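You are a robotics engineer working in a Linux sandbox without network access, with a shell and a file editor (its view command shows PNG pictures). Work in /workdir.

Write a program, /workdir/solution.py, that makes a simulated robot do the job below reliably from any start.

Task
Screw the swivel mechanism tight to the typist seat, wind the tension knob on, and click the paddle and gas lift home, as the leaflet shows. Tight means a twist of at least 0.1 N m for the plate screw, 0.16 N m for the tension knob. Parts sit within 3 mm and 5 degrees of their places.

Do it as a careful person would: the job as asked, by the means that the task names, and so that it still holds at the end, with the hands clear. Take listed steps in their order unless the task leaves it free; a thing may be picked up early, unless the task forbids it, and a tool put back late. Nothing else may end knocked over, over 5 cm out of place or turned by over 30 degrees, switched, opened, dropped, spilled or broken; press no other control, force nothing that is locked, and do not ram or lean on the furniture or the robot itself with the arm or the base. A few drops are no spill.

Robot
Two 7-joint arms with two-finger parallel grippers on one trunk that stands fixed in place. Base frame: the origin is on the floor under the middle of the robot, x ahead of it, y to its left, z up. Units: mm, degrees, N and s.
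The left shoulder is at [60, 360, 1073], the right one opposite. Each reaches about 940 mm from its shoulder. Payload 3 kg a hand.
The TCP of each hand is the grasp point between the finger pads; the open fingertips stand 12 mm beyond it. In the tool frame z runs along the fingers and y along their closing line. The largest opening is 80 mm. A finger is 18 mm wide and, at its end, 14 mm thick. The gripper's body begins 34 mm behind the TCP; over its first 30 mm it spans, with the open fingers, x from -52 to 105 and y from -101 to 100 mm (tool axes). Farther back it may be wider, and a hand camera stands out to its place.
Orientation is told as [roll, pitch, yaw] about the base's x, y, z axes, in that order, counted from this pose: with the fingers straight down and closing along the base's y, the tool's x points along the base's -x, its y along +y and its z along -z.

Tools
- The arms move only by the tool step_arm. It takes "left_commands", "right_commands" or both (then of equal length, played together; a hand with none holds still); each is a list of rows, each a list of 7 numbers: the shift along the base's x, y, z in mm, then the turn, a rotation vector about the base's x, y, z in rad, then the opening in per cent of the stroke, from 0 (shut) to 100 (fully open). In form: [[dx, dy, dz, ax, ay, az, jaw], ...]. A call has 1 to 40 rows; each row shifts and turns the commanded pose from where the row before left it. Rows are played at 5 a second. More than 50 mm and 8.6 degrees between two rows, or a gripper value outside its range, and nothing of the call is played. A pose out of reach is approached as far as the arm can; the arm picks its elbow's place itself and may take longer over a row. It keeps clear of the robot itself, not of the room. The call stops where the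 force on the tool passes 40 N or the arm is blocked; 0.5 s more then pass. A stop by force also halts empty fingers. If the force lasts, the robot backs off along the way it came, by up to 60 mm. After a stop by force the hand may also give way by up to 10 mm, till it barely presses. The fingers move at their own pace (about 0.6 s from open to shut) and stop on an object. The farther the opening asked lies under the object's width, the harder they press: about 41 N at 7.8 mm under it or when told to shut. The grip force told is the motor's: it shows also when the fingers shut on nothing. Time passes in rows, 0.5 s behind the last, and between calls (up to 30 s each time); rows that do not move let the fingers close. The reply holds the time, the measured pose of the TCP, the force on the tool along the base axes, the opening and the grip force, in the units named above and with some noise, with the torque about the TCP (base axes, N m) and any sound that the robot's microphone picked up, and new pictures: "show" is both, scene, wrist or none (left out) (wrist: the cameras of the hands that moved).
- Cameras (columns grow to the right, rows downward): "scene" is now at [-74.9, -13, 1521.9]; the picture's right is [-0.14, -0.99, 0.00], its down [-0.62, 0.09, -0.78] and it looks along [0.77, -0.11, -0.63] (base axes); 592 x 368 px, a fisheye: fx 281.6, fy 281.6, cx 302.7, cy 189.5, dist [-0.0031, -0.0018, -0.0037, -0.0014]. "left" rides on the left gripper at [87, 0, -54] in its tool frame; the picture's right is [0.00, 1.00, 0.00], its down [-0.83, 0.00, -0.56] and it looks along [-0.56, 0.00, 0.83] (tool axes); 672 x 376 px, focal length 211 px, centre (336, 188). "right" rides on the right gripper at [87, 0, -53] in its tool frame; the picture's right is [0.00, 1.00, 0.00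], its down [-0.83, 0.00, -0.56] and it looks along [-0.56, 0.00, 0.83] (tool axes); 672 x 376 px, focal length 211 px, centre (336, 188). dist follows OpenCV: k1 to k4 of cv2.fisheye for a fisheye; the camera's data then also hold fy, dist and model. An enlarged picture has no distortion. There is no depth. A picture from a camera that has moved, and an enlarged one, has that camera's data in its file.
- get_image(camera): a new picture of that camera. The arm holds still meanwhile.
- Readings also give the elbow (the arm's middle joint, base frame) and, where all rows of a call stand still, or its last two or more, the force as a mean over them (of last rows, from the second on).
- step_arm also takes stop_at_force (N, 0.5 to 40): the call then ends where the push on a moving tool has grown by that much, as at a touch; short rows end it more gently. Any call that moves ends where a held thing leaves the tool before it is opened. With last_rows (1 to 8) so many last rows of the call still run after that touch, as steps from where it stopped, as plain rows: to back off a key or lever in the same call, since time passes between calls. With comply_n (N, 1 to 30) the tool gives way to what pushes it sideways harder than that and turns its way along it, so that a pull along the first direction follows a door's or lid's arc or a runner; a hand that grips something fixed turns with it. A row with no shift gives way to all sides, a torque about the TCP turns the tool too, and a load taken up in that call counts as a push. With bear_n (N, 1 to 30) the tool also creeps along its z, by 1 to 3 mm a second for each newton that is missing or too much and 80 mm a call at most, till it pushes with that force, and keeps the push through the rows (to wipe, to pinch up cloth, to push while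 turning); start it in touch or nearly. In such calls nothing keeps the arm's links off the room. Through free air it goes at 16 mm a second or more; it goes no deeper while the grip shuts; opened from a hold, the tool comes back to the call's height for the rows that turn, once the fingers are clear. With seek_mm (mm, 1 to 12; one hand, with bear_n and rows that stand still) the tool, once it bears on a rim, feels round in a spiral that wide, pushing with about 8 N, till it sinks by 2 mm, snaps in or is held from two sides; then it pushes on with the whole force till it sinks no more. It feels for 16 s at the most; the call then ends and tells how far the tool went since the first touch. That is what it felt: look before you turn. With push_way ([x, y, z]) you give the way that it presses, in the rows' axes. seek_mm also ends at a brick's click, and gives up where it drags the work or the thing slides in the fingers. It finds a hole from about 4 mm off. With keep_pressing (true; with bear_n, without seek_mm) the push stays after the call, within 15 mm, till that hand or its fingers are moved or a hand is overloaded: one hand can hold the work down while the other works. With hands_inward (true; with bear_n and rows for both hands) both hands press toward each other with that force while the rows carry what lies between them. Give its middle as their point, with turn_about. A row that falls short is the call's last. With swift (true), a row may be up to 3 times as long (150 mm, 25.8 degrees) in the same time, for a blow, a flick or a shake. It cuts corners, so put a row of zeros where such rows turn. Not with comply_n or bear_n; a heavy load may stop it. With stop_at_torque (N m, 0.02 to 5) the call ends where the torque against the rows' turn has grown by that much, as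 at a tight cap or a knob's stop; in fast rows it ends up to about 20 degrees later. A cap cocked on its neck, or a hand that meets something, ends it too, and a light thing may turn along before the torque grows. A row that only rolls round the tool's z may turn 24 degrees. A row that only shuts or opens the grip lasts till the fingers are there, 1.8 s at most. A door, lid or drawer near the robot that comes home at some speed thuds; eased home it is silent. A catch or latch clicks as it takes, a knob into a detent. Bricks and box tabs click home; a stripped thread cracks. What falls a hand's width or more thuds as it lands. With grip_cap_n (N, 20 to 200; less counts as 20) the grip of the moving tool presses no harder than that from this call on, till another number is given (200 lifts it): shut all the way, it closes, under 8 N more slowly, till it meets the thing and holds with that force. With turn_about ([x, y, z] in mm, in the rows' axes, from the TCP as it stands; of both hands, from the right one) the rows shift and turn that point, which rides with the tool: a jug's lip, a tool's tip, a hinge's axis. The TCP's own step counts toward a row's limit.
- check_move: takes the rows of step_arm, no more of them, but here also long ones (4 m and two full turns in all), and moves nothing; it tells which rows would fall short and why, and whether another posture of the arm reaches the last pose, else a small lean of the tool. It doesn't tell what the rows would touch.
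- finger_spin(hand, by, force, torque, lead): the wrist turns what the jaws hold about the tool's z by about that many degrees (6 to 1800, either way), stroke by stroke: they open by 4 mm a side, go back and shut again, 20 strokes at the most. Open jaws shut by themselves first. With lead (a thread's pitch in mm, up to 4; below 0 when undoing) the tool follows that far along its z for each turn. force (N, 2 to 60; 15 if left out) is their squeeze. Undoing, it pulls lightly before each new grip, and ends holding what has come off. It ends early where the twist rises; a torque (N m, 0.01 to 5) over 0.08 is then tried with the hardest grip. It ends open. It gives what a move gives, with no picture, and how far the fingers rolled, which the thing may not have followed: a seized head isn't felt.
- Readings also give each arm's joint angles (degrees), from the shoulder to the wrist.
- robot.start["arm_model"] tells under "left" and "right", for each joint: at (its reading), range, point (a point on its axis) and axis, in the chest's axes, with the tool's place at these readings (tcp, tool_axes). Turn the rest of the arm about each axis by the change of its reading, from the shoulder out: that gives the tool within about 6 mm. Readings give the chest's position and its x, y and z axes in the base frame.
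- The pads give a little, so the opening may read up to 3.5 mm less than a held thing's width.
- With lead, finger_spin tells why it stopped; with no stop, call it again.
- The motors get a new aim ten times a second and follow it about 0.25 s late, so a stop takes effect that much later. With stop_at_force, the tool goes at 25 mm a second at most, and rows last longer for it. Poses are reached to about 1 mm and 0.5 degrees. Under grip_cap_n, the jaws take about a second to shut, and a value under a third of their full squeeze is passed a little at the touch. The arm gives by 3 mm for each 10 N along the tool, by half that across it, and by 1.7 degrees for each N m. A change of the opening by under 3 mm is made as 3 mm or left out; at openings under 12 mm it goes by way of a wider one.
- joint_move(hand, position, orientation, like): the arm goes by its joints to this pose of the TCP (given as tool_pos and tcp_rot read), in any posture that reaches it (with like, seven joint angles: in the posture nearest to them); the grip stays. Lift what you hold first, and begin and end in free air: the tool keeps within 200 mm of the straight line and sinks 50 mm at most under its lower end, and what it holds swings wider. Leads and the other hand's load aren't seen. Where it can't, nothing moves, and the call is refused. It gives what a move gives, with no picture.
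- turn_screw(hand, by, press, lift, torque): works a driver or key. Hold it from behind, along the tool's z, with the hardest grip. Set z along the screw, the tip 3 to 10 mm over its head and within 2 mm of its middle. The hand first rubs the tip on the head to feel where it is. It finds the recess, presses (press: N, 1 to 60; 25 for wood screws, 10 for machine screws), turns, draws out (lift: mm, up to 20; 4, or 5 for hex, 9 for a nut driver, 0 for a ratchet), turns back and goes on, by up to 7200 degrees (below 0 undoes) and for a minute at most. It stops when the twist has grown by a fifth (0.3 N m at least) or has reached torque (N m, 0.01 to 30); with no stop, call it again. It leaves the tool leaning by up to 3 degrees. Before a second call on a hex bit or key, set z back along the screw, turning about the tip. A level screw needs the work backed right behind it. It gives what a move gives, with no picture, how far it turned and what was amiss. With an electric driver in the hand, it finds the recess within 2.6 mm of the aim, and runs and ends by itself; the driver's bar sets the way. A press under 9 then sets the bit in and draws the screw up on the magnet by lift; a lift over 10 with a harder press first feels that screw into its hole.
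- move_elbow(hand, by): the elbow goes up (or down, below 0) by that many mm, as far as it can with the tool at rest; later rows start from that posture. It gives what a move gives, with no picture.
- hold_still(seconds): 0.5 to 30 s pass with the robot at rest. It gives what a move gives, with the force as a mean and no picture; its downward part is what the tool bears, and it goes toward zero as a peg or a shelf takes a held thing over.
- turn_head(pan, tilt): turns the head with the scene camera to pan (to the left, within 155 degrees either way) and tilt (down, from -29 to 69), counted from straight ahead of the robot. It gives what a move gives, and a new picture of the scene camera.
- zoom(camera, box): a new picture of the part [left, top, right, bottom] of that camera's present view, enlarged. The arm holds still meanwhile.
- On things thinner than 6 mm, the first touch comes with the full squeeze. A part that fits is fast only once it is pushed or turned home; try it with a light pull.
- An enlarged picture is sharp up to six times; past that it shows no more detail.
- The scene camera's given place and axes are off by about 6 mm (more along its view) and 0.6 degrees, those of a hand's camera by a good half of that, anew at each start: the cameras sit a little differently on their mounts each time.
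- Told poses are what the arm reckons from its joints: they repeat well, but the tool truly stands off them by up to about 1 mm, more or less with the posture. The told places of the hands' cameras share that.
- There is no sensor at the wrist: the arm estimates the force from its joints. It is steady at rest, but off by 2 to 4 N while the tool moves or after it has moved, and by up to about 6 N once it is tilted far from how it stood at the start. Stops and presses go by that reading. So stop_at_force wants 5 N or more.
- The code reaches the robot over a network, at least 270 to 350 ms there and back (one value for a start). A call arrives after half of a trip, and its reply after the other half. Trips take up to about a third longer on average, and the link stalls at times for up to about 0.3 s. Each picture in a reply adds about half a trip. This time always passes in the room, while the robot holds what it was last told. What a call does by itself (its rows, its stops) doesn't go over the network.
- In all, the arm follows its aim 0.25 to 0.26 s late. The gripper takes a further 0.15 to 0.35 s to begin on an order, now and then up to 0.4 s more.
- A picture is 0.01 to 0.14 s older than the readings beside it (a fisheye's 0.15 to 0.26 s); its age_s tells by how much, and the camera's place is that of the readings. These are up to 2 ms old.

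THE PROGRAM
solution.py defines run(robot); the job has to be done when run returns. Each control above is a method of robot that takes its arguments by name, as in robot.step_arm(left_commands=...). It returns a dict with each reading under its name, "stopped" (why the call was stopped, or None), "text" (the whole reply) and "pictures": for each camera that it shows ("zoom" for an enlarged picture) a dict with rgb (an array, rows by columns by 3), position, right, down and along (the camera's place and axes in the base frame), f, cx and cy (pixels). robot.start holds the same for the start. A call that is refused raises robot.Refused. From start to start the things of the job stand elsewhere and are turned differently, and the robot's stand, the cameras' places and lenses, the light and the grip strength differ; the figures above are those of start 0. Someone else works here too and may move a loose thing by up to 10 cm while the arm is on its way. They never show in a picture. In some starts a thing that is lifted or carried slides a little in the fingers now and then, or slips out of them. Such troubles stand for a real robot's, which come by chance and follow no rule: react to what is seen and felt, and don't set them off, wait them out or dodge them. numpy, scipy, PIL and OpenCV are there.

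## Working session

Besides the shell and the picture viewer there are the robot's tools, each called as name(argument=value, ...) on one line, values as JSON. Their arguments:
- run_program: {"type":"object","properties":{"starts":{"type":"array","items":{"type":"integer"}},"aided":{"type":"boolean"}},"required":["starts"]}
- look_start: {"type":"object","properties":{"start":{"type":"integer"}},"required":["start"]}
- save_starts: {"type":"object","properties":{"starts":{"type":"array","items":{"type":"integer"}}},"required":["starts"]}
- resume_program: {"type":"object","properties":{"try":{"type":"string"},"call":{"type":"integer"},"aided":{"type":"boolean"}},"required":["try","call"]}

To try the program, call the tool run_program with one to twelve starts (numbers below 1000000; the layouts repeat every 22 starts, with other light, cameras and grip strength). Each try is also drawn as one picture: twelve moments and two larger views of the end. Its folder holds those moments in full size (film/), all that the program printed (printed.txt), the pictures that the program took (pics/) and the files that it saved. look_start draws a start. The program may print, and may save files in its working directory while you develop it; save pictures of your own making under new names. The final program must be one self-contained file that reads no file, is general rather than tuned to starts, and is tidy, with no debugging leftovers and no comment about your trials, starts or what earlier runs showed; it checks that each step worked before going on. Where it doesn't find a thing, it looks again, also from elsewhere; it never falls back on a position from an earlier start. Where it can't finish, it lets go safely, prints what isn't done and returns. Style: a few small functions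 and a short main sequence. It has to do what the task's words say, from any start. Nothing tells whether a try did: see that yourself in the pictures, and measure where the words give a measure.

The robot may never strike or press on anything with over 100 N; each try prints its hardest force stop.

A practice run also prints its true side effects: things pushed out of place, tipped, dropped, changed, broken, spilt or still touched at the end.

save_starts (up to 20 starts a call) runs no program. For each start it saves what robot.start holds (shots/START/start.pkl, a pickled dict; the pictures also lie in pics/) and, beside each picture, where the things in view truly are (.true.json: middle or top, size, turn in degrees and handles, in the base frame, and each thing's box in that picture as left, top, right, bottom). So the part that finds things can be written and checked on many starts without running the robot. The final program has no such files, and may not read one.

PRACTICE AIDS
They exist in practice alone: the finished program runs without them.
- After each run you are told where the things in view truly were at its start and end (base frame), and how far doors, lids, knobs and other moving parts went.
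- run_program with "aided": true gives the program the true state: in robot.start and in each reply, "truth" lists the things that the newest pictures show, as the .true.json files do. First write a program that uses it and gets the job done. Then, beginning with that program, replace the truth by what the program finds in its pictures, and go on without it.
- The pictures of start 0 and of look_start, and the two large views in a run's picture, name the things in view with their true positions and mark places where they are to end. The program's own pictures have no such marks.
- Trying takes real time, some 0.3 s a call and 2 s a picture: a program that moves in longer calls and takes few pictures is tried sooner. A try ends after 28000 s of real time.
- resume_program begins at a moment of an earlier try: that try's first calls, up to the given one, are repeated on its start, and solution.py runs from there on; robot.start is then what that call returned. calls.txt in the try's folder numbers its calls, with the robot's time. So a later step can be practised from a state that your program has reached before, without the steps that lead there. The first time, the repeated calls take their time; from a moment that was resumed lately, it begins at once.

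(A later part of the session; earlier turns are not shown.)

```bash
cd /workdir; cat src/a_head.py src/b_parts.py src/c_view.py
```

```text
"""Assemble the typist seat as the leaflet shows: mechanism, four screws, knob, paddle, gas lift.

Lengths are in mm, angles in degrees and forces in N. A pose is a 4 x 4 matrix in the base frame.
"""
from collections import namedtuple
from contextlib import suppress
from itertools import chain, islice, product

import cv2
import numpy as np
from scipy.optimize import least_squares
from scipy.spatial.transform import Rotation


class Trouble(Exception):
    """A step did not come out as it should."""


# ---------------------------------------------------------------- geometry

UP = np.array([0, 0, 1.0])


def shift(x=0.0, y=0.0, z=0.0):
    pose = np.eye(4)
    pose[:3, 3] = x, y, z
    return pose


def turn(axes, *angles):
    pose = np.eye(4)
    pose[:3, :3] = Rotation.from_euler(axes, angles if len(angles) > 1 else angles[0], degrees=True).as_matrix()
    return pose


def level(x, y, z, yaw=0.0):
    return shift(x, y, z) @ turn('z', yaw)


def nudge(x):
    """The pose of a shift x[:3] and a rotation vector x[3:]."""
    pose = shift(*x[:3])
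    pose[:3, :3] = Rotation.from_rotvec(x[3:], degrees=True).as_matrix()
    return pose


def apply(pose, points):
    return np.asarray(points, float) @ pose[:3, :3].T + pose[:3, 3]


def at(pose):
    return pose[:3, 3].copy()


def inverse(pose):
    return np.linalg.inv(pose)


def length(vector):
    return np.linalg.norm(vector, axis=-1)


def apart(first, second, points):
    """How far the points move at the most from one pose to the other."""
    return length(apply(first, points) - apply(second, points)).max()


def bearing(vector):
    return np.degrees(np.arctan2(vector[1], vector[0]))


def yaw_of(pose):
    return bearing(pose[:3, 0])


def wrap(angle):
    return (angle + 180) % 360 - 180


def spun(pose, yaw):
    """The pose, turned about the upright through its origin."""
    return level(*at(pose), yaw) @ shift(*-at(pose)) @ pose


def hand_at(point, yaw, lean=0.0, roll=0.0):
    """The tool over a point, its camera toward yaw; it leans to the camera's side and rolls to a finger's."""
    return level(*point, yaw) @ turn('YX', lean, roll + 180)


def ring(radius, z, x=0.0, y=0.0, count=32):
    angle = np.linspace(0, 2 * np.pi, count, endpoint=False)
    return np.c_[x + radius * np.cos(angle), y + radius * np.sin(angle), np.full(count, z)]


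def lathe(*profile, x=0.0, y=0.0):
    return np.vstack([ring(radius, z, x, y) for radius, z in profile])


def prism(half_outline, bottom, top):
    """A convex piece whose outline is mirrored about the y axis."""
    return np.array([(side * x, y, z) for x, y in half_outline for side in (1, -1) for z in (bottom, top)], float)


def box(xs, ys, zs):
    return np.array([(x, y, z) for x in xs for y in ys for z in zs], float)



# ---------------------------------------------------------------- the parts, each in its own frame

# pieces: convex point sets that make up its outline; rests: the ways it lies on a level;
# grain: its finest detail; sure: the share of its outline that a picture has to show;
# faint: the share that is worth a second look, on the bench and on the dark seat
Part = namedtuple('Part', 'name pieces rests grain sure faint', defaults=[None])

# The hands keep MARGIN from all things; the tops of the bench and the seat are drawn that much too low.
BENCH_HEIGHT, SEAT_HEIGHT, PLATE, MARGIN = 740.0, 55.0, 3.0, 2.0
SEAT = box((-175, 175), (-162, 162), (-SEAT_HEIGHT, -MARGIN))
HOLES = np.array([[-56, -58, 0], [56, -58, 0], [70, 58, 0], [-70, 58, 0]], float)
STUD, SOCKET, TAB = np.array([0, -42, 59.0]), np.array([0, 27, 60.0]), np.array([124.8, -1.9, 43.0])
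SCREW_TIP, DRIVER_TIP, LIFT_TIP = np.array([0, 0, -14.7]), np.array([0, 0, -220.0]), np.array([0, 0, -116.0])

MECHANISM = Part('mechanism', [prism([(84, 74), (84, 44), (46, 26)], 0, PLATE), prism([(46, 26), (46, -29)], 0, PLATE),
                               prism([(46, -29), (70, -45), (70, -74)], 0, PLATE), prism([(24, 58), (24, -62)], 3, 28),
                               lathe((18.5, 28), (18.5, 60), y=27), box((25, 130), (-5.5, 1.5), (16, 18))],
                 [shift()], 2.0, 0.5, (0.46, 0.3))
SCREW = Part('screw', [lathe((5.25, -2), (5.25, 2), (3.9, 3.1)), lathe((2.1, -14.7), (2.9, -13.7), (2.9, -2))],
             [shift(z=5.2) @ turn('y', 78), shift(z=3.1) @ turn('y', 180)], 0.4, 0.62, (0.56, 0.56))
KNOB = Part('knob', [lathe((19.7, 0), (20.7, 3), (20.7, 23), (19, 27))],
            [shift(), shift(z=20.7) @ turn('x', 90) @ shift(z=-13.5)], 0.6, 0.72, (0.6, 0.36))
PADDLE = Part('paddle', [prism([(8.7, -10), (8.7, 10)], 0, 20), prism([(8.1, 10), (10.9, 28)], 0, 9),
                         prism([(10.9, 28), (18.7, 44), (21.1, 56), (18.3, 67), (8, 72)], 0, 9)],
              [shift()], 1.2, 0.78, (0.62, 0.5))
LIFT = Part('gas lift', [lathe((12, -116), (13.3, -113), (14, -85), (14, -40)), lathe((25, -40), (25, 40), (23, 73))],
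            [shift(z=25) @ turn('y', 90), shift(z=116), shift(z=79) @ turn('y', 180)], 2.0, 0.5, (0.46, 0.3))
LIFT_SKIN = lathe(*((25 if z > -45 else 14, z) for z in range(-116, 74, 9)))
DRIVER = Part('driver', [box((-21, 21), (-21, 21), (-134, 0)), box((-38, 28), (-6, 6), (-126, -110)),
                         lathe((0.7, -220), (3, -215), (3, -134))], [shift(z=226)], 1.2, 0.5)
BIT = Part('bit', [lathe((0.7, 0), (3, 5), (3, 16))], [], 0.2, 0.42)
KNOB_TRAVEL = 11.5

# How a knob and a paddle may lie after a fall, and how a paddle is set down so that it tips onto its underside.
KNOB_UPSIDE_DOWN, KNOB_ON_SIDE = shift(z=27) @ turn('x', 180), KNOB.rests[1]
PADDLE_UPSIDE_DOWN = shift(y=10) @ turn('x', -10) @ shift(0, -10, 20) @ turn('y', 180)
PADDLE_ON_TIP = turn('x', -70) @ shift(y=-72)
TAB_END = Part('tab', [box((-3.9, 3.9), (-1, 1), (0,))], [], 0.12, 0.5)
HEAD_TOP, HEAD_RING, RECESS, HEAD_OVER_PLATE, HEAD_SEATED = np.array([0, 0, 3.1]), 4.4, 2.9, 6.0, 1.2

# What is fixed to the bench, counted from the point of the bench under the electric driver.
BENCH = box((-289, 235), (-194, 790), (-40, 0))
FIXTURES = {'bench': box((-289, 600), (-600, 1200), (-40, -MARGIN)), 'rack': box((-34, 34), (-138, 52), (0, 72)),
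            'hand driver': box((-18, 18), (-103, -67), (72, 196)),
            'strip': box((-244, -94), (13, 43), (0, 16)), 'block': box((-216, -162), (-109, -35), (0, 34)),
            'leaflet': box((235, 400), (-100, 700), (0, 290)), 'other work': box((-289, 400), (790, 1200), (0, 80))}
SAFE_ON_BENCH = 85.0
LIFT_STAND, RACK_HOLE = np.array([-189, -72, 34.0]), np.array([0, 0, 72.0])
UPRIGHTS = [lathe((12, 28), (12, 58), y=STUD[1]), box((120, 130), (-4, 0), (16, 43))]

# ---------------------------------------------------------------- pictures

class View:
    """A picture without distortion, with the place of its camera."""

    def __init__(self, picture, mount=np.eye(4)):
        self.rgb = picture['rgb'].astype(np.float32)
        self.f, self.centre = picture['f'], np.array([picture['cx'], picture['cy']])
        self.told = shift(*picture['position'])
        self.told[:3, :3] = Rotation.from_matrix(np.c_[picture['right'], picture['down'], picture['along']]).as_matrix()
        self.pose = self.told @ mount

    def project(self, points):
        seen = (np.asarray(points, float) - at(self.pose)) @ self.pose[:3, :3]
        return self.centre + self.f * seen[..., :2] / np.maximum(seen[..., 2:], 1)

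    def cast(self, points, z):
        """Where the lines of sight through the points meet the level z."""
        rays = np.asarray(points, float) - at(self.pose)
        return at(self.pose) + rays * (z - self.pose[2, 3]) / rays[..., 2:]

    def read(self, pixels, image):
        pixels = (pixels - 0.5).astype(np.float32)
        return cv2.remap(image, pixels[..., 0], pixels[..., 1], cv2.INTER_LINEAR, borderValue=(np.nan,) * 3)

    def plan(self, image, centre, half, step):
        """The image as seen from straight above on the level of centre, and the place of each of its pixels."""
        xs, ys = (np.arange(-h, h + step / 2, step) for h in np.broadcast_to(half, 2))
        grid = centre + np.stack(np.meshgrid(xs, ys, [0], indexing='ij'), -1)[:, :, 0]
        pixel = length(centre - at(self.pose)) / self.f
        return self.read(self.project(grid), blur(image, 0.4 * step / pixel)), grid

    def light(self):
        return np.log(self.rgb.mean(2) + 8)

    def warmth(self):
        """High on brass and wood, middling on the bench, low on black and grey; shadows change it little."""
        logs = np.log(blur(self.rgb, 0.7) + 8)
        return (logs[..., 0] + logs[..., 1]) / 2 - logs[..., 2]

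    def shade(self):
        """High on black and grey things, also where they gleam; low on the bench, also in shadow."""
        return -self.light() - 3 * self.warmth()

    def colours(self):
        """Brightness and two hues, scaled so that their edges count alike."""
        logs = np.log(self.rgb + 12)
        return logs @ np.array([[1 / 3, 1.5, 2], [1 / 3, 1.5, -2], [1 / 3, -3, 0]], np.float32)

    def red(self):
        hue = self.colours()[..., 2]
        return (hue - np.median(hue) > 1.5).astype(np.uint8)

    def gleam(self):
        return (self.rgb.mean(2) / 255) ** 2

    def gold(self):
        return self.rgb[..., 0] * 1.5 - self.rgb[..., 2]


def blur(image, sigma):
    return cv2.GaussianBlur(image, (0, 0), max(sigma, 0.1))


def contrast(image, inside, outside):
    """At each pixel, the mean under one mask less the mean under another."""
    kernel = (inside / inside.sum() - outside / outside.sum()).astype(np.float32)
    return cv2.filter2D(np.nan_to_num(image, nan=np.nanmedian(image)), -1, kernel)


def round_spots(image, step, inside, outside):
    """The contrast between two bands of radii."""
    size = int(outside[1] / step) + 1
    radius = np.hypot(*np.mgrid[-size:size + 1, -size:size + 1]) * step
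    return contrast(image, *((radius >= low) & (radius <= high) for low, high in (inside, outside)))


def match_pattern(spots, grid, pattern, yaws):
    """The level pose at which the weakest spot under the pattern is strongest, and that strength."""
    step, best = grid[1, 0, 0] - grid[0, 0, 0], (None, -np.inf)
    for yaw in yaws:
        moves = [np.array([[1, 0, -y], [0, 1, -x]]) for x, y, _ in apply(turn('z', yaw), pattern) / step]
        weakest = np.min([cv2.warpAffine(spots, move, spots.shape[::-1]) for move in moves], 0)
        if weakest.max() > best[1]:
            best = level(*grid.reshape(-1, 3)[weakest.argmax()], yaw), weakest.max()
    return best


def fit_circle(view, image, centre, radius, window):
    """The centre of a level disc that is brighter in the image than its surround, or None."""
    centre, spokes, wanted = np.array(centre, float), ring(1, 0, count=48), radius
    for reach in (window, window / 2, window / 3):
        radii = radius + np.arange(-reach, reach, 0.05)
        profiles = view.read(view.project(centre + spokes[:, None] * radii[:, None]), image)
        if np.isnan(profiles).any():
            return None
        fall = -np.gradient(cv2.GaussianBlur(profiles, (0, 0), 5, sigmaY=0.01), axis=1)
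        edge, terms = radii[fall.argmax(1)], np.c_[spokes[:, :2], np.ones(len(spokes))]
        fit = least_squares(lambda x: terms @ x - edge, [0, 0, radius], loss='cauchy', f_scale=reach / 6)
        centre[:2], radius = centre[:2] + fit.x[:2], fit.x[2]
    return centre if np.median(abs(fit.fun)) < 0.3 and abs(radius - wanted) < 0.9 else None


def fit_level(pattern, points):
    """The level pose that lays the pattern on the points."""
    cross = (points - points.mean(0)).T @ (pattern - pattern.mean(0))
    spin = turn('z', bearing([cross[0, 0] + cross[1, 1], cross[1, 0] - cross[0, 1]]))
    return shift(*points.mean(0) - apply(spin, pattern.mean(0))) @ spin


def hull(points):
    return cv2.convexHull(points.astype(np.float32), returnPoints=False)[:, 0]


def silhouette(view, pieces, pose, middle, step, size):
    """The part's mask in a plan around middle."""
    mask = np.zeros((2 * size + 1,) * 2, np.float32)
    for piece in pieces:
        flat = (view.cast(apply(pose, piece), middle[2]) - middle)[:, 1::-1] / step + size
        cv2.fillConvexPoly(mask, np.round(flat[hull(flat)] * 16).astype(np.int32), 1, shift=4)
    return mask


def edge_field(image, sigma):
    """Edge directions as complex numbers of twice their angle, whichever side is the brighter."""
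    down, across = np.gradient(blur(image, sigma).reshape(*image.shape[:2], -1), axis=(0, 1))
    return np.nan_to_num(((down + 1j * across) ** 2).sum(2))


def match_shape(view, part, poses, reach):
    """Scores and poses, the best first, that fit the edges in the view; the poses given slide on their level."""
    points, step = np.vstack(part.pieces), part.grain
    placed = apply(poses[0], points)
    middle = np.array([*at(poses[0])[:2], placed[hull(view.project(placed)), 2].mean()])
    size = int(max(length(view.cast(apply(pose, points), middle[2]) - middle).max() for pose in poses) / step) + 5
    image, grid = view.plan(view.colours(), middle, reach + min(size, 200) * step, step)
    field = edge_field(image, 1.2)
    if size > 200 or not field.any():
        return []
    field /= abs(field) + 4 * np.median(abs(field[field != 0])) + 1e-4
    scores = []
    for pose in poses:
        kernel = edge_field(silhouette(view, part.pieces, pose, middle, step, size), 1.2)
        scores.append(sum(cv2.filter2D(take(field), -1, take(kernel), borderType=cv2.BORDER_CONSTANT)
                          for take in (np.real, np.imag)) / abs(kernel).sum())
    best, which = np.max(scores, 0), np.argmax(scores, 0)
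    peaks = (best == cv2.dilate(best, np.ones((15, 15)))) & (abs(grid - middle).max(2) <= reach) & (best > 0.2)
    return sorted(((score, shift(*spot - middle) @ poses[k]) for score, spot, k in
                   zip(best[peaks], grid[peaks], which[peaks])), key=lambda match: -match[0])


def shape_in(view, part, pose, reach):
    """Where the part is seen, near a pose and on its level; or None."""
    found = match_shape(view, part, [pose], reach)
    return at(found[0][1]) if found and found[0][0] > part.sure else None


def circle(radius, sure=0.5):
    return Part('circle', [ring(radius, 0)], [], 0.07 * radius ** 0.5, sure)


def outline(view, pieces, pose, spacing):
    """Points of the part that lie on its outline in the view, and the outward normals there."""
    flats = [view.project(apply(pose, piece)) for piece in pieces]
    hulls = [flat[hull(flat)].astype(np.float32) for flat in flats]
    points, normals = [], []
    for piece, flat, own in zip(pieces, flats, hulls):
        order = hull(flat)
        order = np.r_[order, order[0]]
        run = np.r_[0, np.cumsum(length(np.diff(flat[order], axis=0)))]
        for s in np.arange(spacing / 2, run[-1], spacing):
            k = np.searchsorted(run, s) - 1
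            share, (a, b) = (s - run[k]) / (run[k + 1] - run[k]), order[k:k + 2]
            edge = flat[b] - flat[a]
            normal = np.array([edge[1], -edge[0]]) / length(edge)
            probe = tuple(map(float, flat[a] + share * edge + 1.5 * normal))
            if all(cv2.pointPolygonTest(other, probe, False) < 0 for other in hulls):
                points.append(piece[a] + share * (piece[b] - piece[a]))
                normals.append(normal)
    return np.array(points), np.array(normals)


def edges_near(view, pieces, pose, window, bright):
    """Outline points of the part, their normals, how far along these the view has an edge, and its weight."""
    scale = view.f / length(at(pose) - at(view.pose))
    points, normals = outline(view, pieces, pose, 4)
    pixels, steps = view.project(apply(pose, points)), np.linspace(-window, window, 41) * scale
    image = blur(view.gleam() if bright else view.colours(), window * scale / 8)
    slope = np.nan_to_num(np.gradient(view.read(pixels[:, None] + normals[:, None] * steps[:, None], image), axis=1))
    fall = -slope if bright else length(slope)
    weights = np.sqrt(np.clip(fall.max(1) / max(np.percentile(fall.max(1), 60), 1e-9), 0, 1)) / scale
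    return points, normals, (pixels * normals).sum(1) + steps[fall.argmax(1)], weights


def fit_outline(view, pieces, place, stiffness, windows, bright=False):
    """The pose place(x) that fits the edges in the view best; the stiffness holds each part of x near zero."""
    x = np.zeros(len(stiffness))
    for window in windows:
        points, normals, found, weights = edges_near(view, pieces, place(x), window, bright)

        def misses(x):
            return np.r_[((view.project(apply(place(x), points)) * normals).sum(1) - found) * weights, x * stiffness]
        x = least_squares(misses, x, loss='cauchy', f_scale=window / 5).x
    return place(x)
```

```bash
cd /workdir; cat src/d_arm.py src/e_scene.py
```

```text
# ---------------------------------------------------------------- the arms

CAMERA = np.array([[0, -0.829, -0.559, 87], [1, 0, 0, 0], [0, -0.559, 0.829, -54], [0, 0, 0, 1]])
STROKE, FINGERTIP, WRIST_ASIDE, LONGEST_STRETCH = 80.0, 12.5, 88.0, 714.0
PLAIN_POSTURE = [0, -20, 0, 140, 0, 60, 0]
HAND = np.vstack([box((-18, 0, 18), np.linspace(-94, 94, 15), (-34,)), box((-20, 20), (-102, 102), (-45, -75, -105)),
                  box((-20, 20), (-60, -30, 30, 60), (-65, -100)), box((-52, -36), (-17, 0, 17), (-45, -63, -82)),
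                  [(x, y, z) for x, z in ((95, -48), (73, -61), (107, -68), (84, -81), (55, -80)) for y in (-13, 0, 13)],
                  box((35, 62), (-80,), (-106, -145)), box((80,), (-50,), (-106, -145)),
                  *(ring(radius, z, count=12) for radius, z in ((45, -112), (46, -140), (55, -170), (62, -210), (62, -260)))])


def fingers(opening):
    inner = opening / 2
    return np.vstack([box((-9, 0, 9), (-inner - thickness, -inner, inner, inner + thickness), (z,))
                      for z, thickness in ((FINGERTIP, 14), (3, 14), (-6, 16), (-20, 26))])


class Arm:
    """One arm with its gripper and its camera."""

    def __init__(self, robot, side, readings, sounds):
        self.robot, self.side, self.readings, self.sounds = robot, side, readings, sounds
        self.sign = 1 if side == 'left' else -1
        self.shoulder = np.add(readings['chest position'], readings['arm_model'][side]['point'][0])
        self.mount, self.bench = np.eye(4), BENCH_HEIGHT
        self.opening, self.aim = min(self.width, STROKE), self.pose
        self.home, self.load, self.held = hand_at((350, 450 * self.sign, 1150), 180), None, None

    @property
    def pose(self):
        return shift(*self.readings[self.side + '_tool_pos']) @ turn('xyz', *self.readings[self.side + '_tcp_rot']) \
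            @ turn('y', 180)

    @property
    def width(self):
        return self.readings[self.side + '_gripper_width']

    @property
    def force(self):
        return np.array(self.readings[self.side + '_contact_force'])

    @property
    def winding(self):
        return abs(self.readings[self.side + '_joint angles'][0])

    def call(self, control, **arguments):
        reply = getattr(self.robot, control)(**arguments)
        self.readings.update(reply)
        self.sounds += [line for line in reply['text'].splitlines() if line.startswith('heard')]
        return reply

    def use(self, control, **arguments):
        """A control that moves this hand by itself."""
        reply = self.call(control, hand=self.side, **arguments)
        self.aim = self.pose
        return reply

    def outward(self, point):
        return bearing(point - self.shoulder)

    def wrist(self, pose):
        """Where the wrist lies when it is turned toward the shoulder."""
        flange = apply(pose, [0, 0, -207])
        aside = np.cross(pose[:3, 2], np.cross(self.shoulder - flange, pose[:3, 2]))
        return flange + WRIST_ASIDE * aside / length(aside)

    def overreach(self, pose):
        return length(self.wrist(pose) - self.shoulder) - LONGEST_STRETCH

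    def split(self, pose):
        """The tool's lean as a rotation vector, and its yaw from the middle of the last joint's range."""
        axis = np.cross([0, 0, -1], pose[:3, 2])
        lean = axis / max(length(axis), 1e-9) * np.degrees(np.arctan2(length(axis), -pose[2, 2]))
        return lean, wrap(yaw_of(nudge(np.r_[0, 0, 0, -lean]) @ pose) - self.outward(at(pose)) - 135 * self.sign)

    def reaches(self, pose):
        """A hand that is nearly level has to point away from the shoulder, or the forearm would lie low."""
        level_inward = pose[2, 2] > -0.6 and abs(wrap(bearing(pose[:3, 2]) - self.outward(at(pose)))) > 70
        return self.overreach(pose) <= 0 and abs(self.split(pose)[1]) <= 150 and not level_inward

    def path(self, start, end, step=40.0, rows=1):
        """Poses along a straight move, one for each row; the hand turns the way that its last joint allows."""
        (lean0, yaw0), (lean1, yaw1) = self.split(start), self.split(end)
        yaw0, yaw1 = (yaw + self.outward(at(pose)) + 135 * self.sign for yaw, pose in ((yaw0, start), (yaw1, end)))
        if abs(wrap(yaw1 - yaw0)) < 15:
            yaw1 = yaw0 + wrap(yaw1 - yaw0)
        angle = abs(yaw1 - yaw0) + length(lean1 - lean0)
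        count = int(np.ceil(max(length(at(end) - at(start)) / step, angle / min(8, step), rows)))
        return [nudge(np.r_[at(start) + s * (at(end) - at(start)), lean0 + s * (lean1 - lean0)])
                @ hand_at((0, 0, 0), yaw0 + s * (yaw1 - yaw0)) for s in np.arange(1, count + 1) / count]

    def drawn_in(self, pose):
        """The pose, moved toward the shoulder as far as the arm's length demands."""
        inward = (self.shoulder - self.wrist(pose)) * [1, 1, 0]
        return shift(*inward / length(inward) * 1.1 * max(self.overreach(pose), 0)) @ pose

    def commands(self, poses):
        poses = [self.aim] + list(poses)
        return {self.side + '_commands': [
            [*map(float, at(b) - at(a)), *map(float, Rotation.from_matrix(b[:3, :3] @ a[:3, :3].T).as_rotvec()),
             float(self.opening / STROKE * 100)] for a, b in zip(poses, poses[1:])]}

    def can_follow(self, poses):
        """Whether the joints allow all of these poses, one after the other."""
        some = poses[::-1][::len(poses) // 40 + 1][::-1]
        return 'every row is in reach' in self.robot.check_move(**self.commands(some))['text']

    def arrived(self, goal, reply):
        """Keep track of the commanded pose; after a stop or a push it is the measured one."""
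        near = not reply['stopped'] and length(at(self.pose) - at(goal)) < 1.2
        self.aim = shift(*0.25 * (at(self.pose) - at(goal))) @ goal if near else self.pose

    def play(self, poses, **options):
        for first in range(0, len(poses), 40):
            part = poses[first:first + 40]
            reply = self.call('step_arm', **self.commands(part), **options)
            self.arrived(part[-1], reply)
            if reply['stopped']:
                break
        return reply

    def follow(self, poses):
        stopped = self.play(poses)['stopped']
        if not stopped and length(at(self.pose) - at(poses[-1])) > 3:
            stopped = self.play(self.path(self.aim, poses[-1], 8))['stopped']
        if stopped or length(at(self.pose) - at(poses[-1])) > 8:
            raise Trouble(f'the {self.side} hand did not get where it should: {stopped or "out of reach"}')

    def move(self, *goals, step=40.0):
        self.follow([pose for a, b in zip((self.aim,) + goals, goals) for pose in self.path(a, b, step)])

    def settle(self, goal, tip=(0, 0, 0)):
        """Come down on a pose until the readings show that a point in the tool's frame is over its place."""
        for _ in range(8):
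            aim = shift(*(goal - self.pose)[:3, :3] @ tip) @ goal
            self.move(shift(z=2) @ aim, aim, step=3)
            if length((apply(self.pose, tip) - apply(goal, tip))[:2]) <= 0.35:
                break

    def feel(self, goal, force=6, step=1.0):
        """Move slowly; tells whether something was touched on the way."""
        stopped = self.play(self.path(self.aim, goal, step), stop_at_force=force)['stopped']
        if stopped and 'force' not in stopped:
            raise Trouble(f'the {self.side} hand was stopped: {stopped}')
        return bool(stopped)

    def press(self, force, poses, **options):
        """Push straight down with a force while going through some poses."""
        self.play(poses, bear_n=force, push_way=[0, 0, -1], **options)
        self.aim = self.pose

    def bear(self, force, rows=8, **options):
        self.press(force, [self.aim] * rows, **options)

    def ease(self):
        """Take a push off again."""
        self.bear(2)

    def grip(self, opening):
        self.opening = opening
        self.play([self.aim] * 4)
        return self.width

    def shoot(self, point, half):
        """An enlarged picture that shows so many mm to each side of a point."""
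        seen = apply(inverse(self.pose @ CAMERA @ self.mount), point)
        size = np.array([336.0, 188.0])
        reach = size * np.clip(211 * half / max(seen[2], 1) / size[1], 1 / 6, 1)
        middle = np.clip(size + 211 * seen[:2] / max(seen[2], 1), reach, 2 * size - reach)
        reply = self.robot.zoom(camera=self.side, box=[*map(float, middle - reach), *map(float, middle + reach)])
        return View(reply['pictures']['zoom'], self.mount)


# ---------------------------------------------------------------- the workplace, and moving about in it

def solid(pose, points, rounding=0.0):
    """The box around some points, with its upright edges rounded."""
    half = np.ptp(points, axis=0) / 2
    return inverse(pose @ shift(*points.min(0) + half)), half, min(rounding, *half[:2])


def gap(solids, points):
    """How far each point is from the nearest solid."""
    inward, half, rounding = (np.array(each)[:, None] for each in zip(*solids))
    beyond = abs(np.atleast_2d(points) @ inward[:, 0, :3, :3].transpose(0, 2, 1) + inward[..., :3, 3]) - half
    flat = beyond[..., :2] + rounding[..., None]
    return np.maximum(length(np.maximum(flat, 0)) + np.minimum(flat.max(-1), 0) - rounding, beyond[..., 2]).min(0)


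class Thing:
    """A part, where it was last seen or put, whether it is in its place, and whether it is fast there."""

    def __init__(self, part):
        self.part, self.pose, self.fitted, self.fast = part, None, False, False

    def points(self):
        return apply(self.pose, np.vstack(self.part.pieces))

    def solids(self):
        pieces = self.part.pieces + (UPRIGHTS if self.part is MECHANISM else [])
        return [solid(self.pose, piece, 99 * (len(piece) > 30)) for piece in pieces]


class Scene:
    """The two arms and all that is known of the things around them."""

    def __init__(self, robot):
        readings = dict(robot.start)
        self.robot, self.seat, self.station, self.hold, self.sounds = robot, None, None, None, []
        self.arms = self.left, self.right = [Arm(robot, side, readings, self.sounds) for side in ('left', 'right')]
        self.mechanism, self.knob, self.paddle, self.lift, self.driver = map(
            Thing, (MECHANISM, KNOB, PADDLE, LIFT, DRIVER))
        self.screws = [Thing(SCREW) for _ in HOLES]
        self.tries, self.chance = 0, np.random.default_rng(0)

    def whim(self):
        """A small cost by chance, so that a step that is begun anew tries other grips and other views."""
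        return self.chance.uniform(0, 7) * (self.tries > 0)

    def heard(self, *words):
        return any(word in sound for word in words for sound in self.sounds)

    def things(self):
        loads = [arm.load for arm in self.arms]
        return [thing for thing in (self.mechanism, self.knob, self.paddle, self.lift, self.driver, *self.screws)
                if thing.pose is not None and thing not in loads]

    def loose(self):
        """The larger parts that still lie on the bench."""
        return [thing for thing in self.things()
                if thing.part in (MECHANISM, KNOB, PADDLE, LIFT) and self.inside(at(thing.pose))[0] < 0]

    def solids(self, *but):
        solids = [solid(self.station, points) for name, points in FIXTURES.items() if name not in but]
        solids += [] if 'seat' in but else [solid(self.seat, SEAT, 60)]
        return solids + [each for thing in self.things() if thing not in but for each in thing.solids()]

    def walls(self, thing, point=None):
        """The solids around a thing, or around a point for it, without the one that it rests on."""
        on_seat = self.inside(at(thing.pose) if point is None else point)[0] > 0
        return self.solids(thing, 'bench', *['seat'] * int(on_seat))

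    def nearer(self, point):
        return self.left if point[1] > 0 else self.right

    def other(self, arm):
        return self.right if arm is self.left else self.left

    def inside(self, point):
        """How far a point is inside the outline of the seat, and inside that of the bench."""
        return [-gap([solid(pose, np.r_[outline + [0, 0, 2000], outline - [0, 0, 2000]], rounding)], [*point[:2], 0])[0]
                for pose, outline, rounding in ((self.seat, SEAT, 60), (self.station, BENCH, 0))]

    def move_seat(self, pose):
        """Note a new pose of the seat; what lies on it has gone along."""
        for thing in self.things():
            if self.inside(at(thing.pose))[0] > 0:
                thing.pose = pose @ inverse(self.seat) @ thing.pose
        self.seat = pose

    def squared_seat(self):
        """The seat's pose, turned by quarters so that its x points away from the robot, and its half sizes."""
        quarters = round(yaw_of(self.seat) / 90)
        return self.seat @ turn('z', -90 * quarters), np.roll(SEAT.max(0)[:2], quarters)

    def floor(self, arm, point):
        """The point of the bench, or of the seat's top, under a point."""
        return np.array([*point[:2], arm.bench + SEAT_HEIGHT * (self.inside(point)[0] > 0)])


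def room(solids, arm, pose, opening=None):
    """The least gap between the solids and the hand with its load, if it stood at the pose."""
    points = [HAND, fingers(arm.opening if opening is None else opening)]
    points += [apply(arm.held, piece) for piece in arm.load.part.pieces] if arm.load else []
    wrist = arm.wrist(pose)
    hinge = np.cross(pose[:3, 2], wrist - at(pose)) / WRIST_ASIDE
    forearm = [wrist, wrist - 110 * hinge[2] * hinge]
    return min(gap(solids, apply(pose, np.vstack(points))).min(), gap(solids, forearm).min() - 70)


def backed(pose, distance=45):
    return pose @ shift(z=-distance)


def free(solids, arm, pose, opening=None):
    """Whether the hand can come down behind the pose and go into it along its fingers."""
    poses = chain((backed(pose, distance) for distance in (0, 15, 30, 45)),
                  (arm.drawn_in(shift(z=rise) @ backed(pose)) for rise in (25, 60, 120)))
    return arm.reaches(pose) and all(room(solids, arm, each, opening) > MARGIN for each in poses)


def way(scene, arm, start, goal):
    """Poses that go up, across and down to the goal, no higher than the things in between demand."""
    solids = scene.solids()
    for height in max(start[2, 3], goal[2, 3]) + np.arange(0, 420, 15):
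        first, last = (shift(z=height - pose[2, 3]) @ pose for pose in (start, goal))
        across = [arm.drawn_in(pose) for pose in [first] + arm.path(first, last, 25)]
        if all(room(solids, arm, pose) > 15 for pose in across):
            return arm.path(start, across[0]) + across[1:] + arm.path(across[-1], goal)
    raise Trouble(f'no free way for the {arm.side} hand')


def cross(scene, arm, goal):
    arm.follow(way(scene, arm, arm.aim, goal))


def park(scene, arm):
    """Bring the hand home; an arm whose shoulder has wound itself up takes its plain posture there."""
    try:
        if length(at(arm.aim) - at(arm.home)) > 20:
            cross(scene, arm, arm.home)
    except Trouble:
        if arm.winding < 150:
            raise
    if arm.winding > 70:
        with suppress(scene.robot.Refused):
            arm.use('joint_move', position=at(arm.home).tolist(), orientation=[0, 0, 0], like=PLAIN_POSTURE)


def get_ready(scene, arm):
    """Take the other hand out of the way, and see to it that this arm's shoulder has room to turn."""
    park(scene, scene.other(arm))
    if arm.winding > 125:
        park(scene, arm)


def travel(scene, arm, goal):
    get_ready(scene, arm)
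    cross(scene, arm, goal)


def can_visit(scene, arm, *poses):
    """Whether the arm's joints allow it to come behind each pose in turn, and to go into it."""
    get_ready(scene, arm)
    route = [arm.aim]
    for pose in poses:
        route += way(scene, arm, route[-1], backed(pose)) + [pose, backed(pose)]
    return arm.can_follow(route[1:])


def look(scene, arm, point, half, slant=0.0, side=0.0):
    """A picture of so many mm around a point, from above or at a slant from one side."""
    solids, options, wanted = scene.solids(), [], apply(turn('yz', slant, side), [0, 0, 1])
    for yaw, lean, off, farther in product(range(0, 360, 30), range(-45, 46, 15), (-16, -8, 0), (0, 60, 150)):
        camera = hand_at((0, 0, 0), yaw, lean) @ CAMERA
        back = -(camera @ turn('x', -off))[:3, 2]
        pose = hand_at(point + (130 + 1.3 * half + farther) * back - at(camera), yaw, lean)
        turning = abs(wrap(yaw - yaw_of(arm.aim)))
        cost = 60 * length(back - wanted) + 0.03 * turning + 0.1 * abs(lean) + 0.2 * farther
        options.append((cost + scene.whim(), pose))
    for _, pose in sorted(options, key=lambda option: option[0]):
        if arm.reaches(pose) and all(room(solids, arm, shift(z=rise) @ pose) > 15 for rise in (0, 40, 80, 130)):
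            travel(scene, arm, pose)
            return arm.shoot(point, half)
    raise Trouble(f'the {arm.side} hand finds no place to look from')
```

```bash
cd /workdir; cat src/f_find.py
```

```text
# ---------------------------------------------------------------- finding things

def inserts_in(view, seat, window=5.0):
    """The seat's brass inserts that the view shows, by their number."""
    gold, found = view.gold(), {}
    for k, guess in enumerate(apply(seat, HOLES)):
        image, grid = view.plan(gold, guess, window + 13, 0.5)
        spots = round_spots(image, 0.5, (4.5, 7.5), (9, 12))[26:-26, 26:-26]
        centre = fit_circle(view, gold, grid[26:-26, 26:-26].reshape(-1, 3)[spots.argmax()], 8, 2)
        if centre is not None:
            found[k] = centre
    return found


def seat_in(view, near, half):
    """The seat's pose from the pattern of its inserts, or None."""
    image, grid = view.plan(view.warmth() + view.light() / 3, near, half, 1.5)
    spots = cv2.dilate(round_spots(image, 1.5, (0, 8), (11, 20)), np.ones((3, 3)))
    dark = blur(np.nan_to_num(view.plan(view.shade(), near, half, 1.5)[0], nan=-9), 12)
    pose, strength = match_pattern(spots * (dark > np.percentile(dark, 60)), grid, HOLES, np.arange(0, 360, 1.5))
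    return pose if strength > 0.1 else None


def driver_in(view, near, half):
    """Roughly the point of the bench under the red driver, whose top is its highest red in the view; or None."""
    _, labels, stats, _ = cv2.connectedComponentsWithStats(view.red())
    for k in 1 + np.argsort(-stats[1:, cv2.CC_STAT_AREA]):
        left, top, width, height, _ = stats[k]
        pixel = np.array([np.nonzero(labels[top:top + width // 2] == k)[1].mean(), top + width / 3])
        foot = view.cast(apply(view.pose, np.r_[(pixel - view.centre) / view.f, 1]), near[2] + 226) - [0, 0, 226]
        if height > 1.5 * width and (abs(foot - near)[:2] < half).all():
            return foot
    return None


def cross_in(view, z):
    """The middle of the white cross on the driver's red top, or None."""
    _, labels, stats, middles = cv2.connectedComponentsWithStats(1 - view.red(), connectivity=4)
    light, areas = view.light(), stats[:, cv2.CC_STAT_AREA] * ((view.pose[2, 3] - z) / view.f) ** 2
    for k in np.nonzero((areas > 15) & (areas < 150))[0]:
        if light[labels == k].mean() > np.median(light[labels == 0]) + 0.3:
            return view.cast(apply(view.pose, np.r_[(middles[k] + 0.5 - view.centre) / view.f, 1]), z)
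    return None


def overview(scene):
    """Find the seat and the driver's station with the head camera."""
    for pan, tilt in ((0, 42), (-12, 38), (12, 46), (-25, 42)):
        scene.robot.turn_head(pan=pan, tilt=tilt)
        view = View(scene.robot.zoom(camera='scene', box=[170, 70, 440, 290])['pictures']['zoom'])
        scene.seat = seat_in(view, np.array([740, 0, BENCH_HEIGHT + SEAT_HEIGHT]), (260, 400))
        foot = None if scene.seat is None else driver_in(view, at(scene.seat) - [0, 270, SEAT_HEIGHT], (250, 220))
        if foot is not None:
            scene.station = shift(*foot + [22, 0, 0])
            scene.driver.pose = scene.station @ DRIVER.rests[0]
            return
    raise Trouble('the seat and the driver were not found')


def fit_mount(arm, sights, seat, top=None):
    """Set the camera's error on its mount from sights of the inserts; gives the seat's pose."""
    def misses(x):
        holes, terms = apply(seat @ level(*x[6:]), HOLES), [[0.1 * x[2] if top is None else 3 * (seat[2, 3] + x[8] - top)]]
        for view, k, pixel in sights:
            view.pose = view.told @ nudge(x[:6])
            terms.append((view.project(holes[k]) - pixel) * length(holes[k] - at(view.pose)) / view.f)
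        return np.concatenate(terms)
    fit = least_squares(misses, np.zeros(10), loss='cauchy', f_scale=0.5)
    if np.median(abs(fit.fun)) > 0.4:
        raise Trouble('the views of the inserts do not agree')
    arm.mount = nudge(fit.x[:6])
    return seat @ level(*fit.x[6:])


def calibrate(scene, arm):
    """Learn how the hand's camera sits and how high the bench is, by looking at the seat and touching it."""
    outward, sights = arm.outward(at(scene.seat)), []
    for distance, spin in ((230, 0), (200, -130), (200, 130), (130, 130), (130, 0), (130, -130)):
        aimed = hand_at(at(scene.seat), outward + 180, 25) @ turn('z', 180 - 135 * arm.sign + spin)
        travel(scene, arm, arm.drawn_in(aimed @ shift(z=-distance)))
        view = arm.shoot(at(scene.seat), 120 if sights else 200)
        scene.seat = scene.seat if sights else seat_in(view, at(scene.seat), 220)
        if scene.seat is None:
            raise Trouble('the seat was lost')
        sights += [(view, k, view.project(centre)) for k, centre in inserts_in(view, scene.seat, 14).items()]
    if len(sights) < 14:
        raise Trouble('too few of the inserts were seen')
    scene.seat = fit_mount(arm, sights, scene.seat)
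    touch = hand_at(at(scene.seat) + [0, 0, FINGERTIP], outward + 180) @ shift(100)
    arm.opening = 20
    travel(scene, arm, shift(z=12) @ touch)
    if not arm.feel(shift(z=-12) @ touch):
        raise Trouble('the seat was not felt')
    top = arm.pose[2, 3] - FINGERTIP
    arm.move(shift(z=20) @ touch)
    scene.seat, arm.bench = fit_mount(arm, sights, scene.seat, top), top - SEAT_HEIGHT


def find_driver(scene):
    arm = scene.right
    for slant, side in ((0, 0), (20, 180), (20, 90)):
        top = cross_in(look(scene, arm, at(scene.driver.pose), 70, slant, side), arm.bench + DRIVER.rests[0][2, 3])
        if top is not None:
            scene.driver.pose = shift(*top)
            return
    raise Trouble('the driver was not found')


def extent(part):
    return length(np.vstack(part.pieces)).max()


def cloud(part):
    """Points on and inside a part."""
    return np.vstack([piece.mean(0) + share * (piece[::3] - piece.mean(0))
                      for piece in part.pieces for share in (1, 0.6, 0.2)])


def faint(scene, thing, point):
    return thing.part.faint[int(scene.inside(point)[0] > 0)]


def spins(part, pose, span):
    """The pose, turned on its level by up to so much either way, unless that makes no difference to its outline."""
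    if part in (KNOB, LIFT, SCREW) and abs(pose[2, 2]) > 0.99:
        return [pose]
    return [spun(pose, yaw) for yaw in range(-span, span + 1, 6)]


def refined(view, part, pose):
    """The pose of a resting part, shifted and turned on its level till its outline fits the view."""
    def place(x):
        return shift(*x[:2]) @ spun(pose, x[2])
    stiffness = [0.02, 0.02, 0.02 if len(spins(part, pose, 6)) > 1 else 9]
    return fit_outline(view, part.pieces, place, stiffness, np.multiply((4, 2, 1), part.grain))


def possible(scene, view, thing, pose):
    """Whether the thing could be seen at the pose: it is not hidden there, nor is the place taken."""
    taken = [at(other.pose) for other in scene.things() if other.part is thing.part and other is not thing]
    clear = list(np.linspace(at(pose) + 4 * UP, at(view.pose), 40))
    if thing.part is SCREW and pose[2, 2] < -0.9:
        taken += list(apply(scene.seat, HOLES))
    if thing.part is LIFT:
        clear += list(apply(pose, [-20 * UP, 20 * UP, 50 * UP]) - 13 * UP)
    return gap(scene.solids(thing), clear).min() > 0 and max(scene.inside(at(pose))) > -3 \
        and all(length(at(pose) - point) > 14 for point in taken)


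def matches(scene, arm, view, thing, near, reach):
    """Scores and poses, the best first, at which the thing may rest on the level of a point.

    Before it has been handled, only the gas lift may rest in more than one way.
    """
    part, found, last = thing.part, [], 0 if thing.pose is None else yaw_of(thing.pose)
    for rest in part.rests[:1] if thing.pose is None and part is not LIFT else part.rests:
        poses = spins(part, level(*near, last) @ rest, 87 if part is KNOB else 177)
        found += [(score, pose) for score, pose in match_shape(view, part, poses, reach)[:20]
                  if abs(scene.floor(arm, at(pose))[2] - near[2]) < 9 and possible(scene, view, thing, pose)]
    return sorted(found, key=lambda match: -match[0])


def right_way_up(view, part, pose):
    """The pose, turned over if the view shows the bore of the knob or the slot of the paddle."""
    if part not in (KNOB, PADDLE) or pose[2, 2] < 0.9:
        return pose
    radius, over = (3, KNOB_UPSIDE_DOWN) if part is KNOB else (1, PADDLE_UPSIDE_DOWN)
    image, _ = view.plan(view.light(), apply(pose @ over, [0, 0, 0]), 14, 0.25)
    return pose @ over if round_spots(image, 0.25, (0, radius), (2 * radius + 2, 8.5))[44:-44, 44:-44].min() < -0.5 else pose


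def glances(scene, arm, thing, near, angles):
    """Look closely at a point, from the least hidden angles first; gives the best score and pose in each view."""
    part, reach, others = thing.part, 15 + extent(thing.part) / 4, scene.solids(thing)

    def hidden(angle):
        line = near + np.outer(np.arange(15, 200, 5), apply(turn('yz', *angle), UP))
        return angle[0] / 6 - min(gap(others, line).min(), 9)
    for angle in sorted(angles, key=hidden):
        view = look(scene, arm, near, reach + extent(part), *angle)
        found = matches(scene, arm, view, thing, near, reach)
        yield (found[0][0], right_way_up(view, part, refined(view, part, found[0][1]))) if found else (0, None)


def inspect(scene, arm, thing, point, looks=1):
    """Look whether the thing rests at a point, and note its pose if so.

    A faint match counts where the thing was before, or where a view from the side agrees.
    """
    near, sides = scene.floor(arm, point), range(0, 360, 45)
    middle, least = cloud(thing.part).mean(0), faint(scene, thing, near)

    def witnesses():
        yield thing.pose
        yield next(other if score > least else None for score, other in glances(scene, arm, thing, near, product([33], sides)))
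    for score, pose in islice(glances(scene, arm, thing, near, [(0, 0), *product((17, 33), sides)]), looks):
        if score > thing.part.sure or score > least and any(
                other is not None and apart(other, pose, [middle]) < 2 + extent(thing.part) / 15 for other in witnesses()):
            thing.pose = pose
            return True
    return False


def tiles(scene, arm, near, radius, half, seat_too):
    """Points that cover the bench, and the seat's top if asked, outward from a point."""
    steps = np.arange(-5, 6) * 1.25 * half
    for x, y in sorted(product(steps, steps), key=lambda step: np.hypot(1.3 * step[0], step[1])):
        tile = near + [x, y, 0]
        on_seat, on_bench = scene.inside(tile)
        if np.hypot(x, y) < radius and length(tile - arm.shoulder) < 1050:
            if on_seat < half / 2 and on_bench > -half / 2:
                yield np.array([*tile[:2], arm.bench])
            if on_seat > -half / 2 and seat_too:
                yield np.array([*tile[:2], arm.bench + SEAT_HEIGHT])


def search(scene, arm, things, near, radius, sides=((0, 0), (25, 180), (25, -90))):
    """Look for like things around a point, first from above and then at a slant; tells whether all were found."""
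    part, missing = things[0].part, list(things)
    half, seat_too = min(250 * part.grain, 230), things[0].pose is not None
    for (slant, side), tile in product(sides, tiles(scene, arm, near, radius, half, seat_too)):
        view = look(scene, arm, tile, half, slant, side)
        for score, pose in matches(scene, arm, view, missing[0], tile, 1.3 * half)[:6]:
            if score > faint(scene, missing[0], tile) and possible(scene, view, missing[0], pose) \
                    and inspect(scene, arm, missing[0], at(pose)):
                missing.pop(0)
                if not missing:
                    return True
    return False


def find(scene, arm, thing):
    """Look at the thing where it was; if it is not there, search around, and at last all over the bench."""
    if thing.pose is not None:
        last = at(thing.pose)
        if inspect(scene, arm, thing, last, 2) or search(scene, arm, [thing], last, 300):
            return
    if not any(search(scene, each, [thing], apply(scene.station, [-100, 250 + 280 * each.sign, 0]), 450)
               for each in (arm, scene.other(arm))):
        raise Trouble(f'the {thing.part.name} was not found')


def find_seat(scene, arm):
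    """Measure the pose of the seat: by the mechanism once that is on it, before that by its inserts."""
    if scene.mechanism.fitted:
        was = scene.mechanism.pose
        find(scene, arm, scene.mechanism)
        seen, scene.mechanism.pose = scene.mechanism.pose, was
        return scene.move_seat(seen @ inverse(was) @ scene.seat)
    for slant in (0, 15, 25):
        near = scene.floor(arm, at(scene.seat))
        view = look(scene, arm, near, 110 + 4 * slant, slant, yaw_of(arm.aim) + 120)
        rough = seat_in(view, near, 220)
        found = {} if rough is None else inserts_in(view, rough)
        if len(found) == len(HOLES):
            return scene.move_seat(fit_level(HOLES, np.array(list(found.values()))))
    raise Trouble('the inserts of the seat were not seen')


def survey(scene):
    """Find all that the job needs."""
    for arm in scene.arms:
        arm.move(shift(z=max(arm.home[2, 3] - arm.aim[2, 3], 0)) @ arm.aim, arm.home)
    overview(scene)
    calibrate(scene, scene.left)
    for thing, ahead in ((scene.mechanism, -130), (scene.paddle, 50), (scene.knob, 50)):
        search(scene, scene.left, [thing], apply(scene.station, [ahead, 580, 0]), 450)
    calibrate(scene, scene.right)
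    find_driver(scene)
    scene.station = scene.driver.pose @ inverse(DRIVER.rests[0])
    search(scene, scene.right, [scene.lift], apply(scene.station, [-170, -100, 0]), 300)
    search(scene, scene.right, scene.screws, apply(scene.station, [-225, 0, 0]), 450, [(0, 0)])
    for thing in (scene.mechanism, scene.knob, scene.paddle, scene.lift):
        if thing.pose is None:
            find(scene, scene.left, thing)
```

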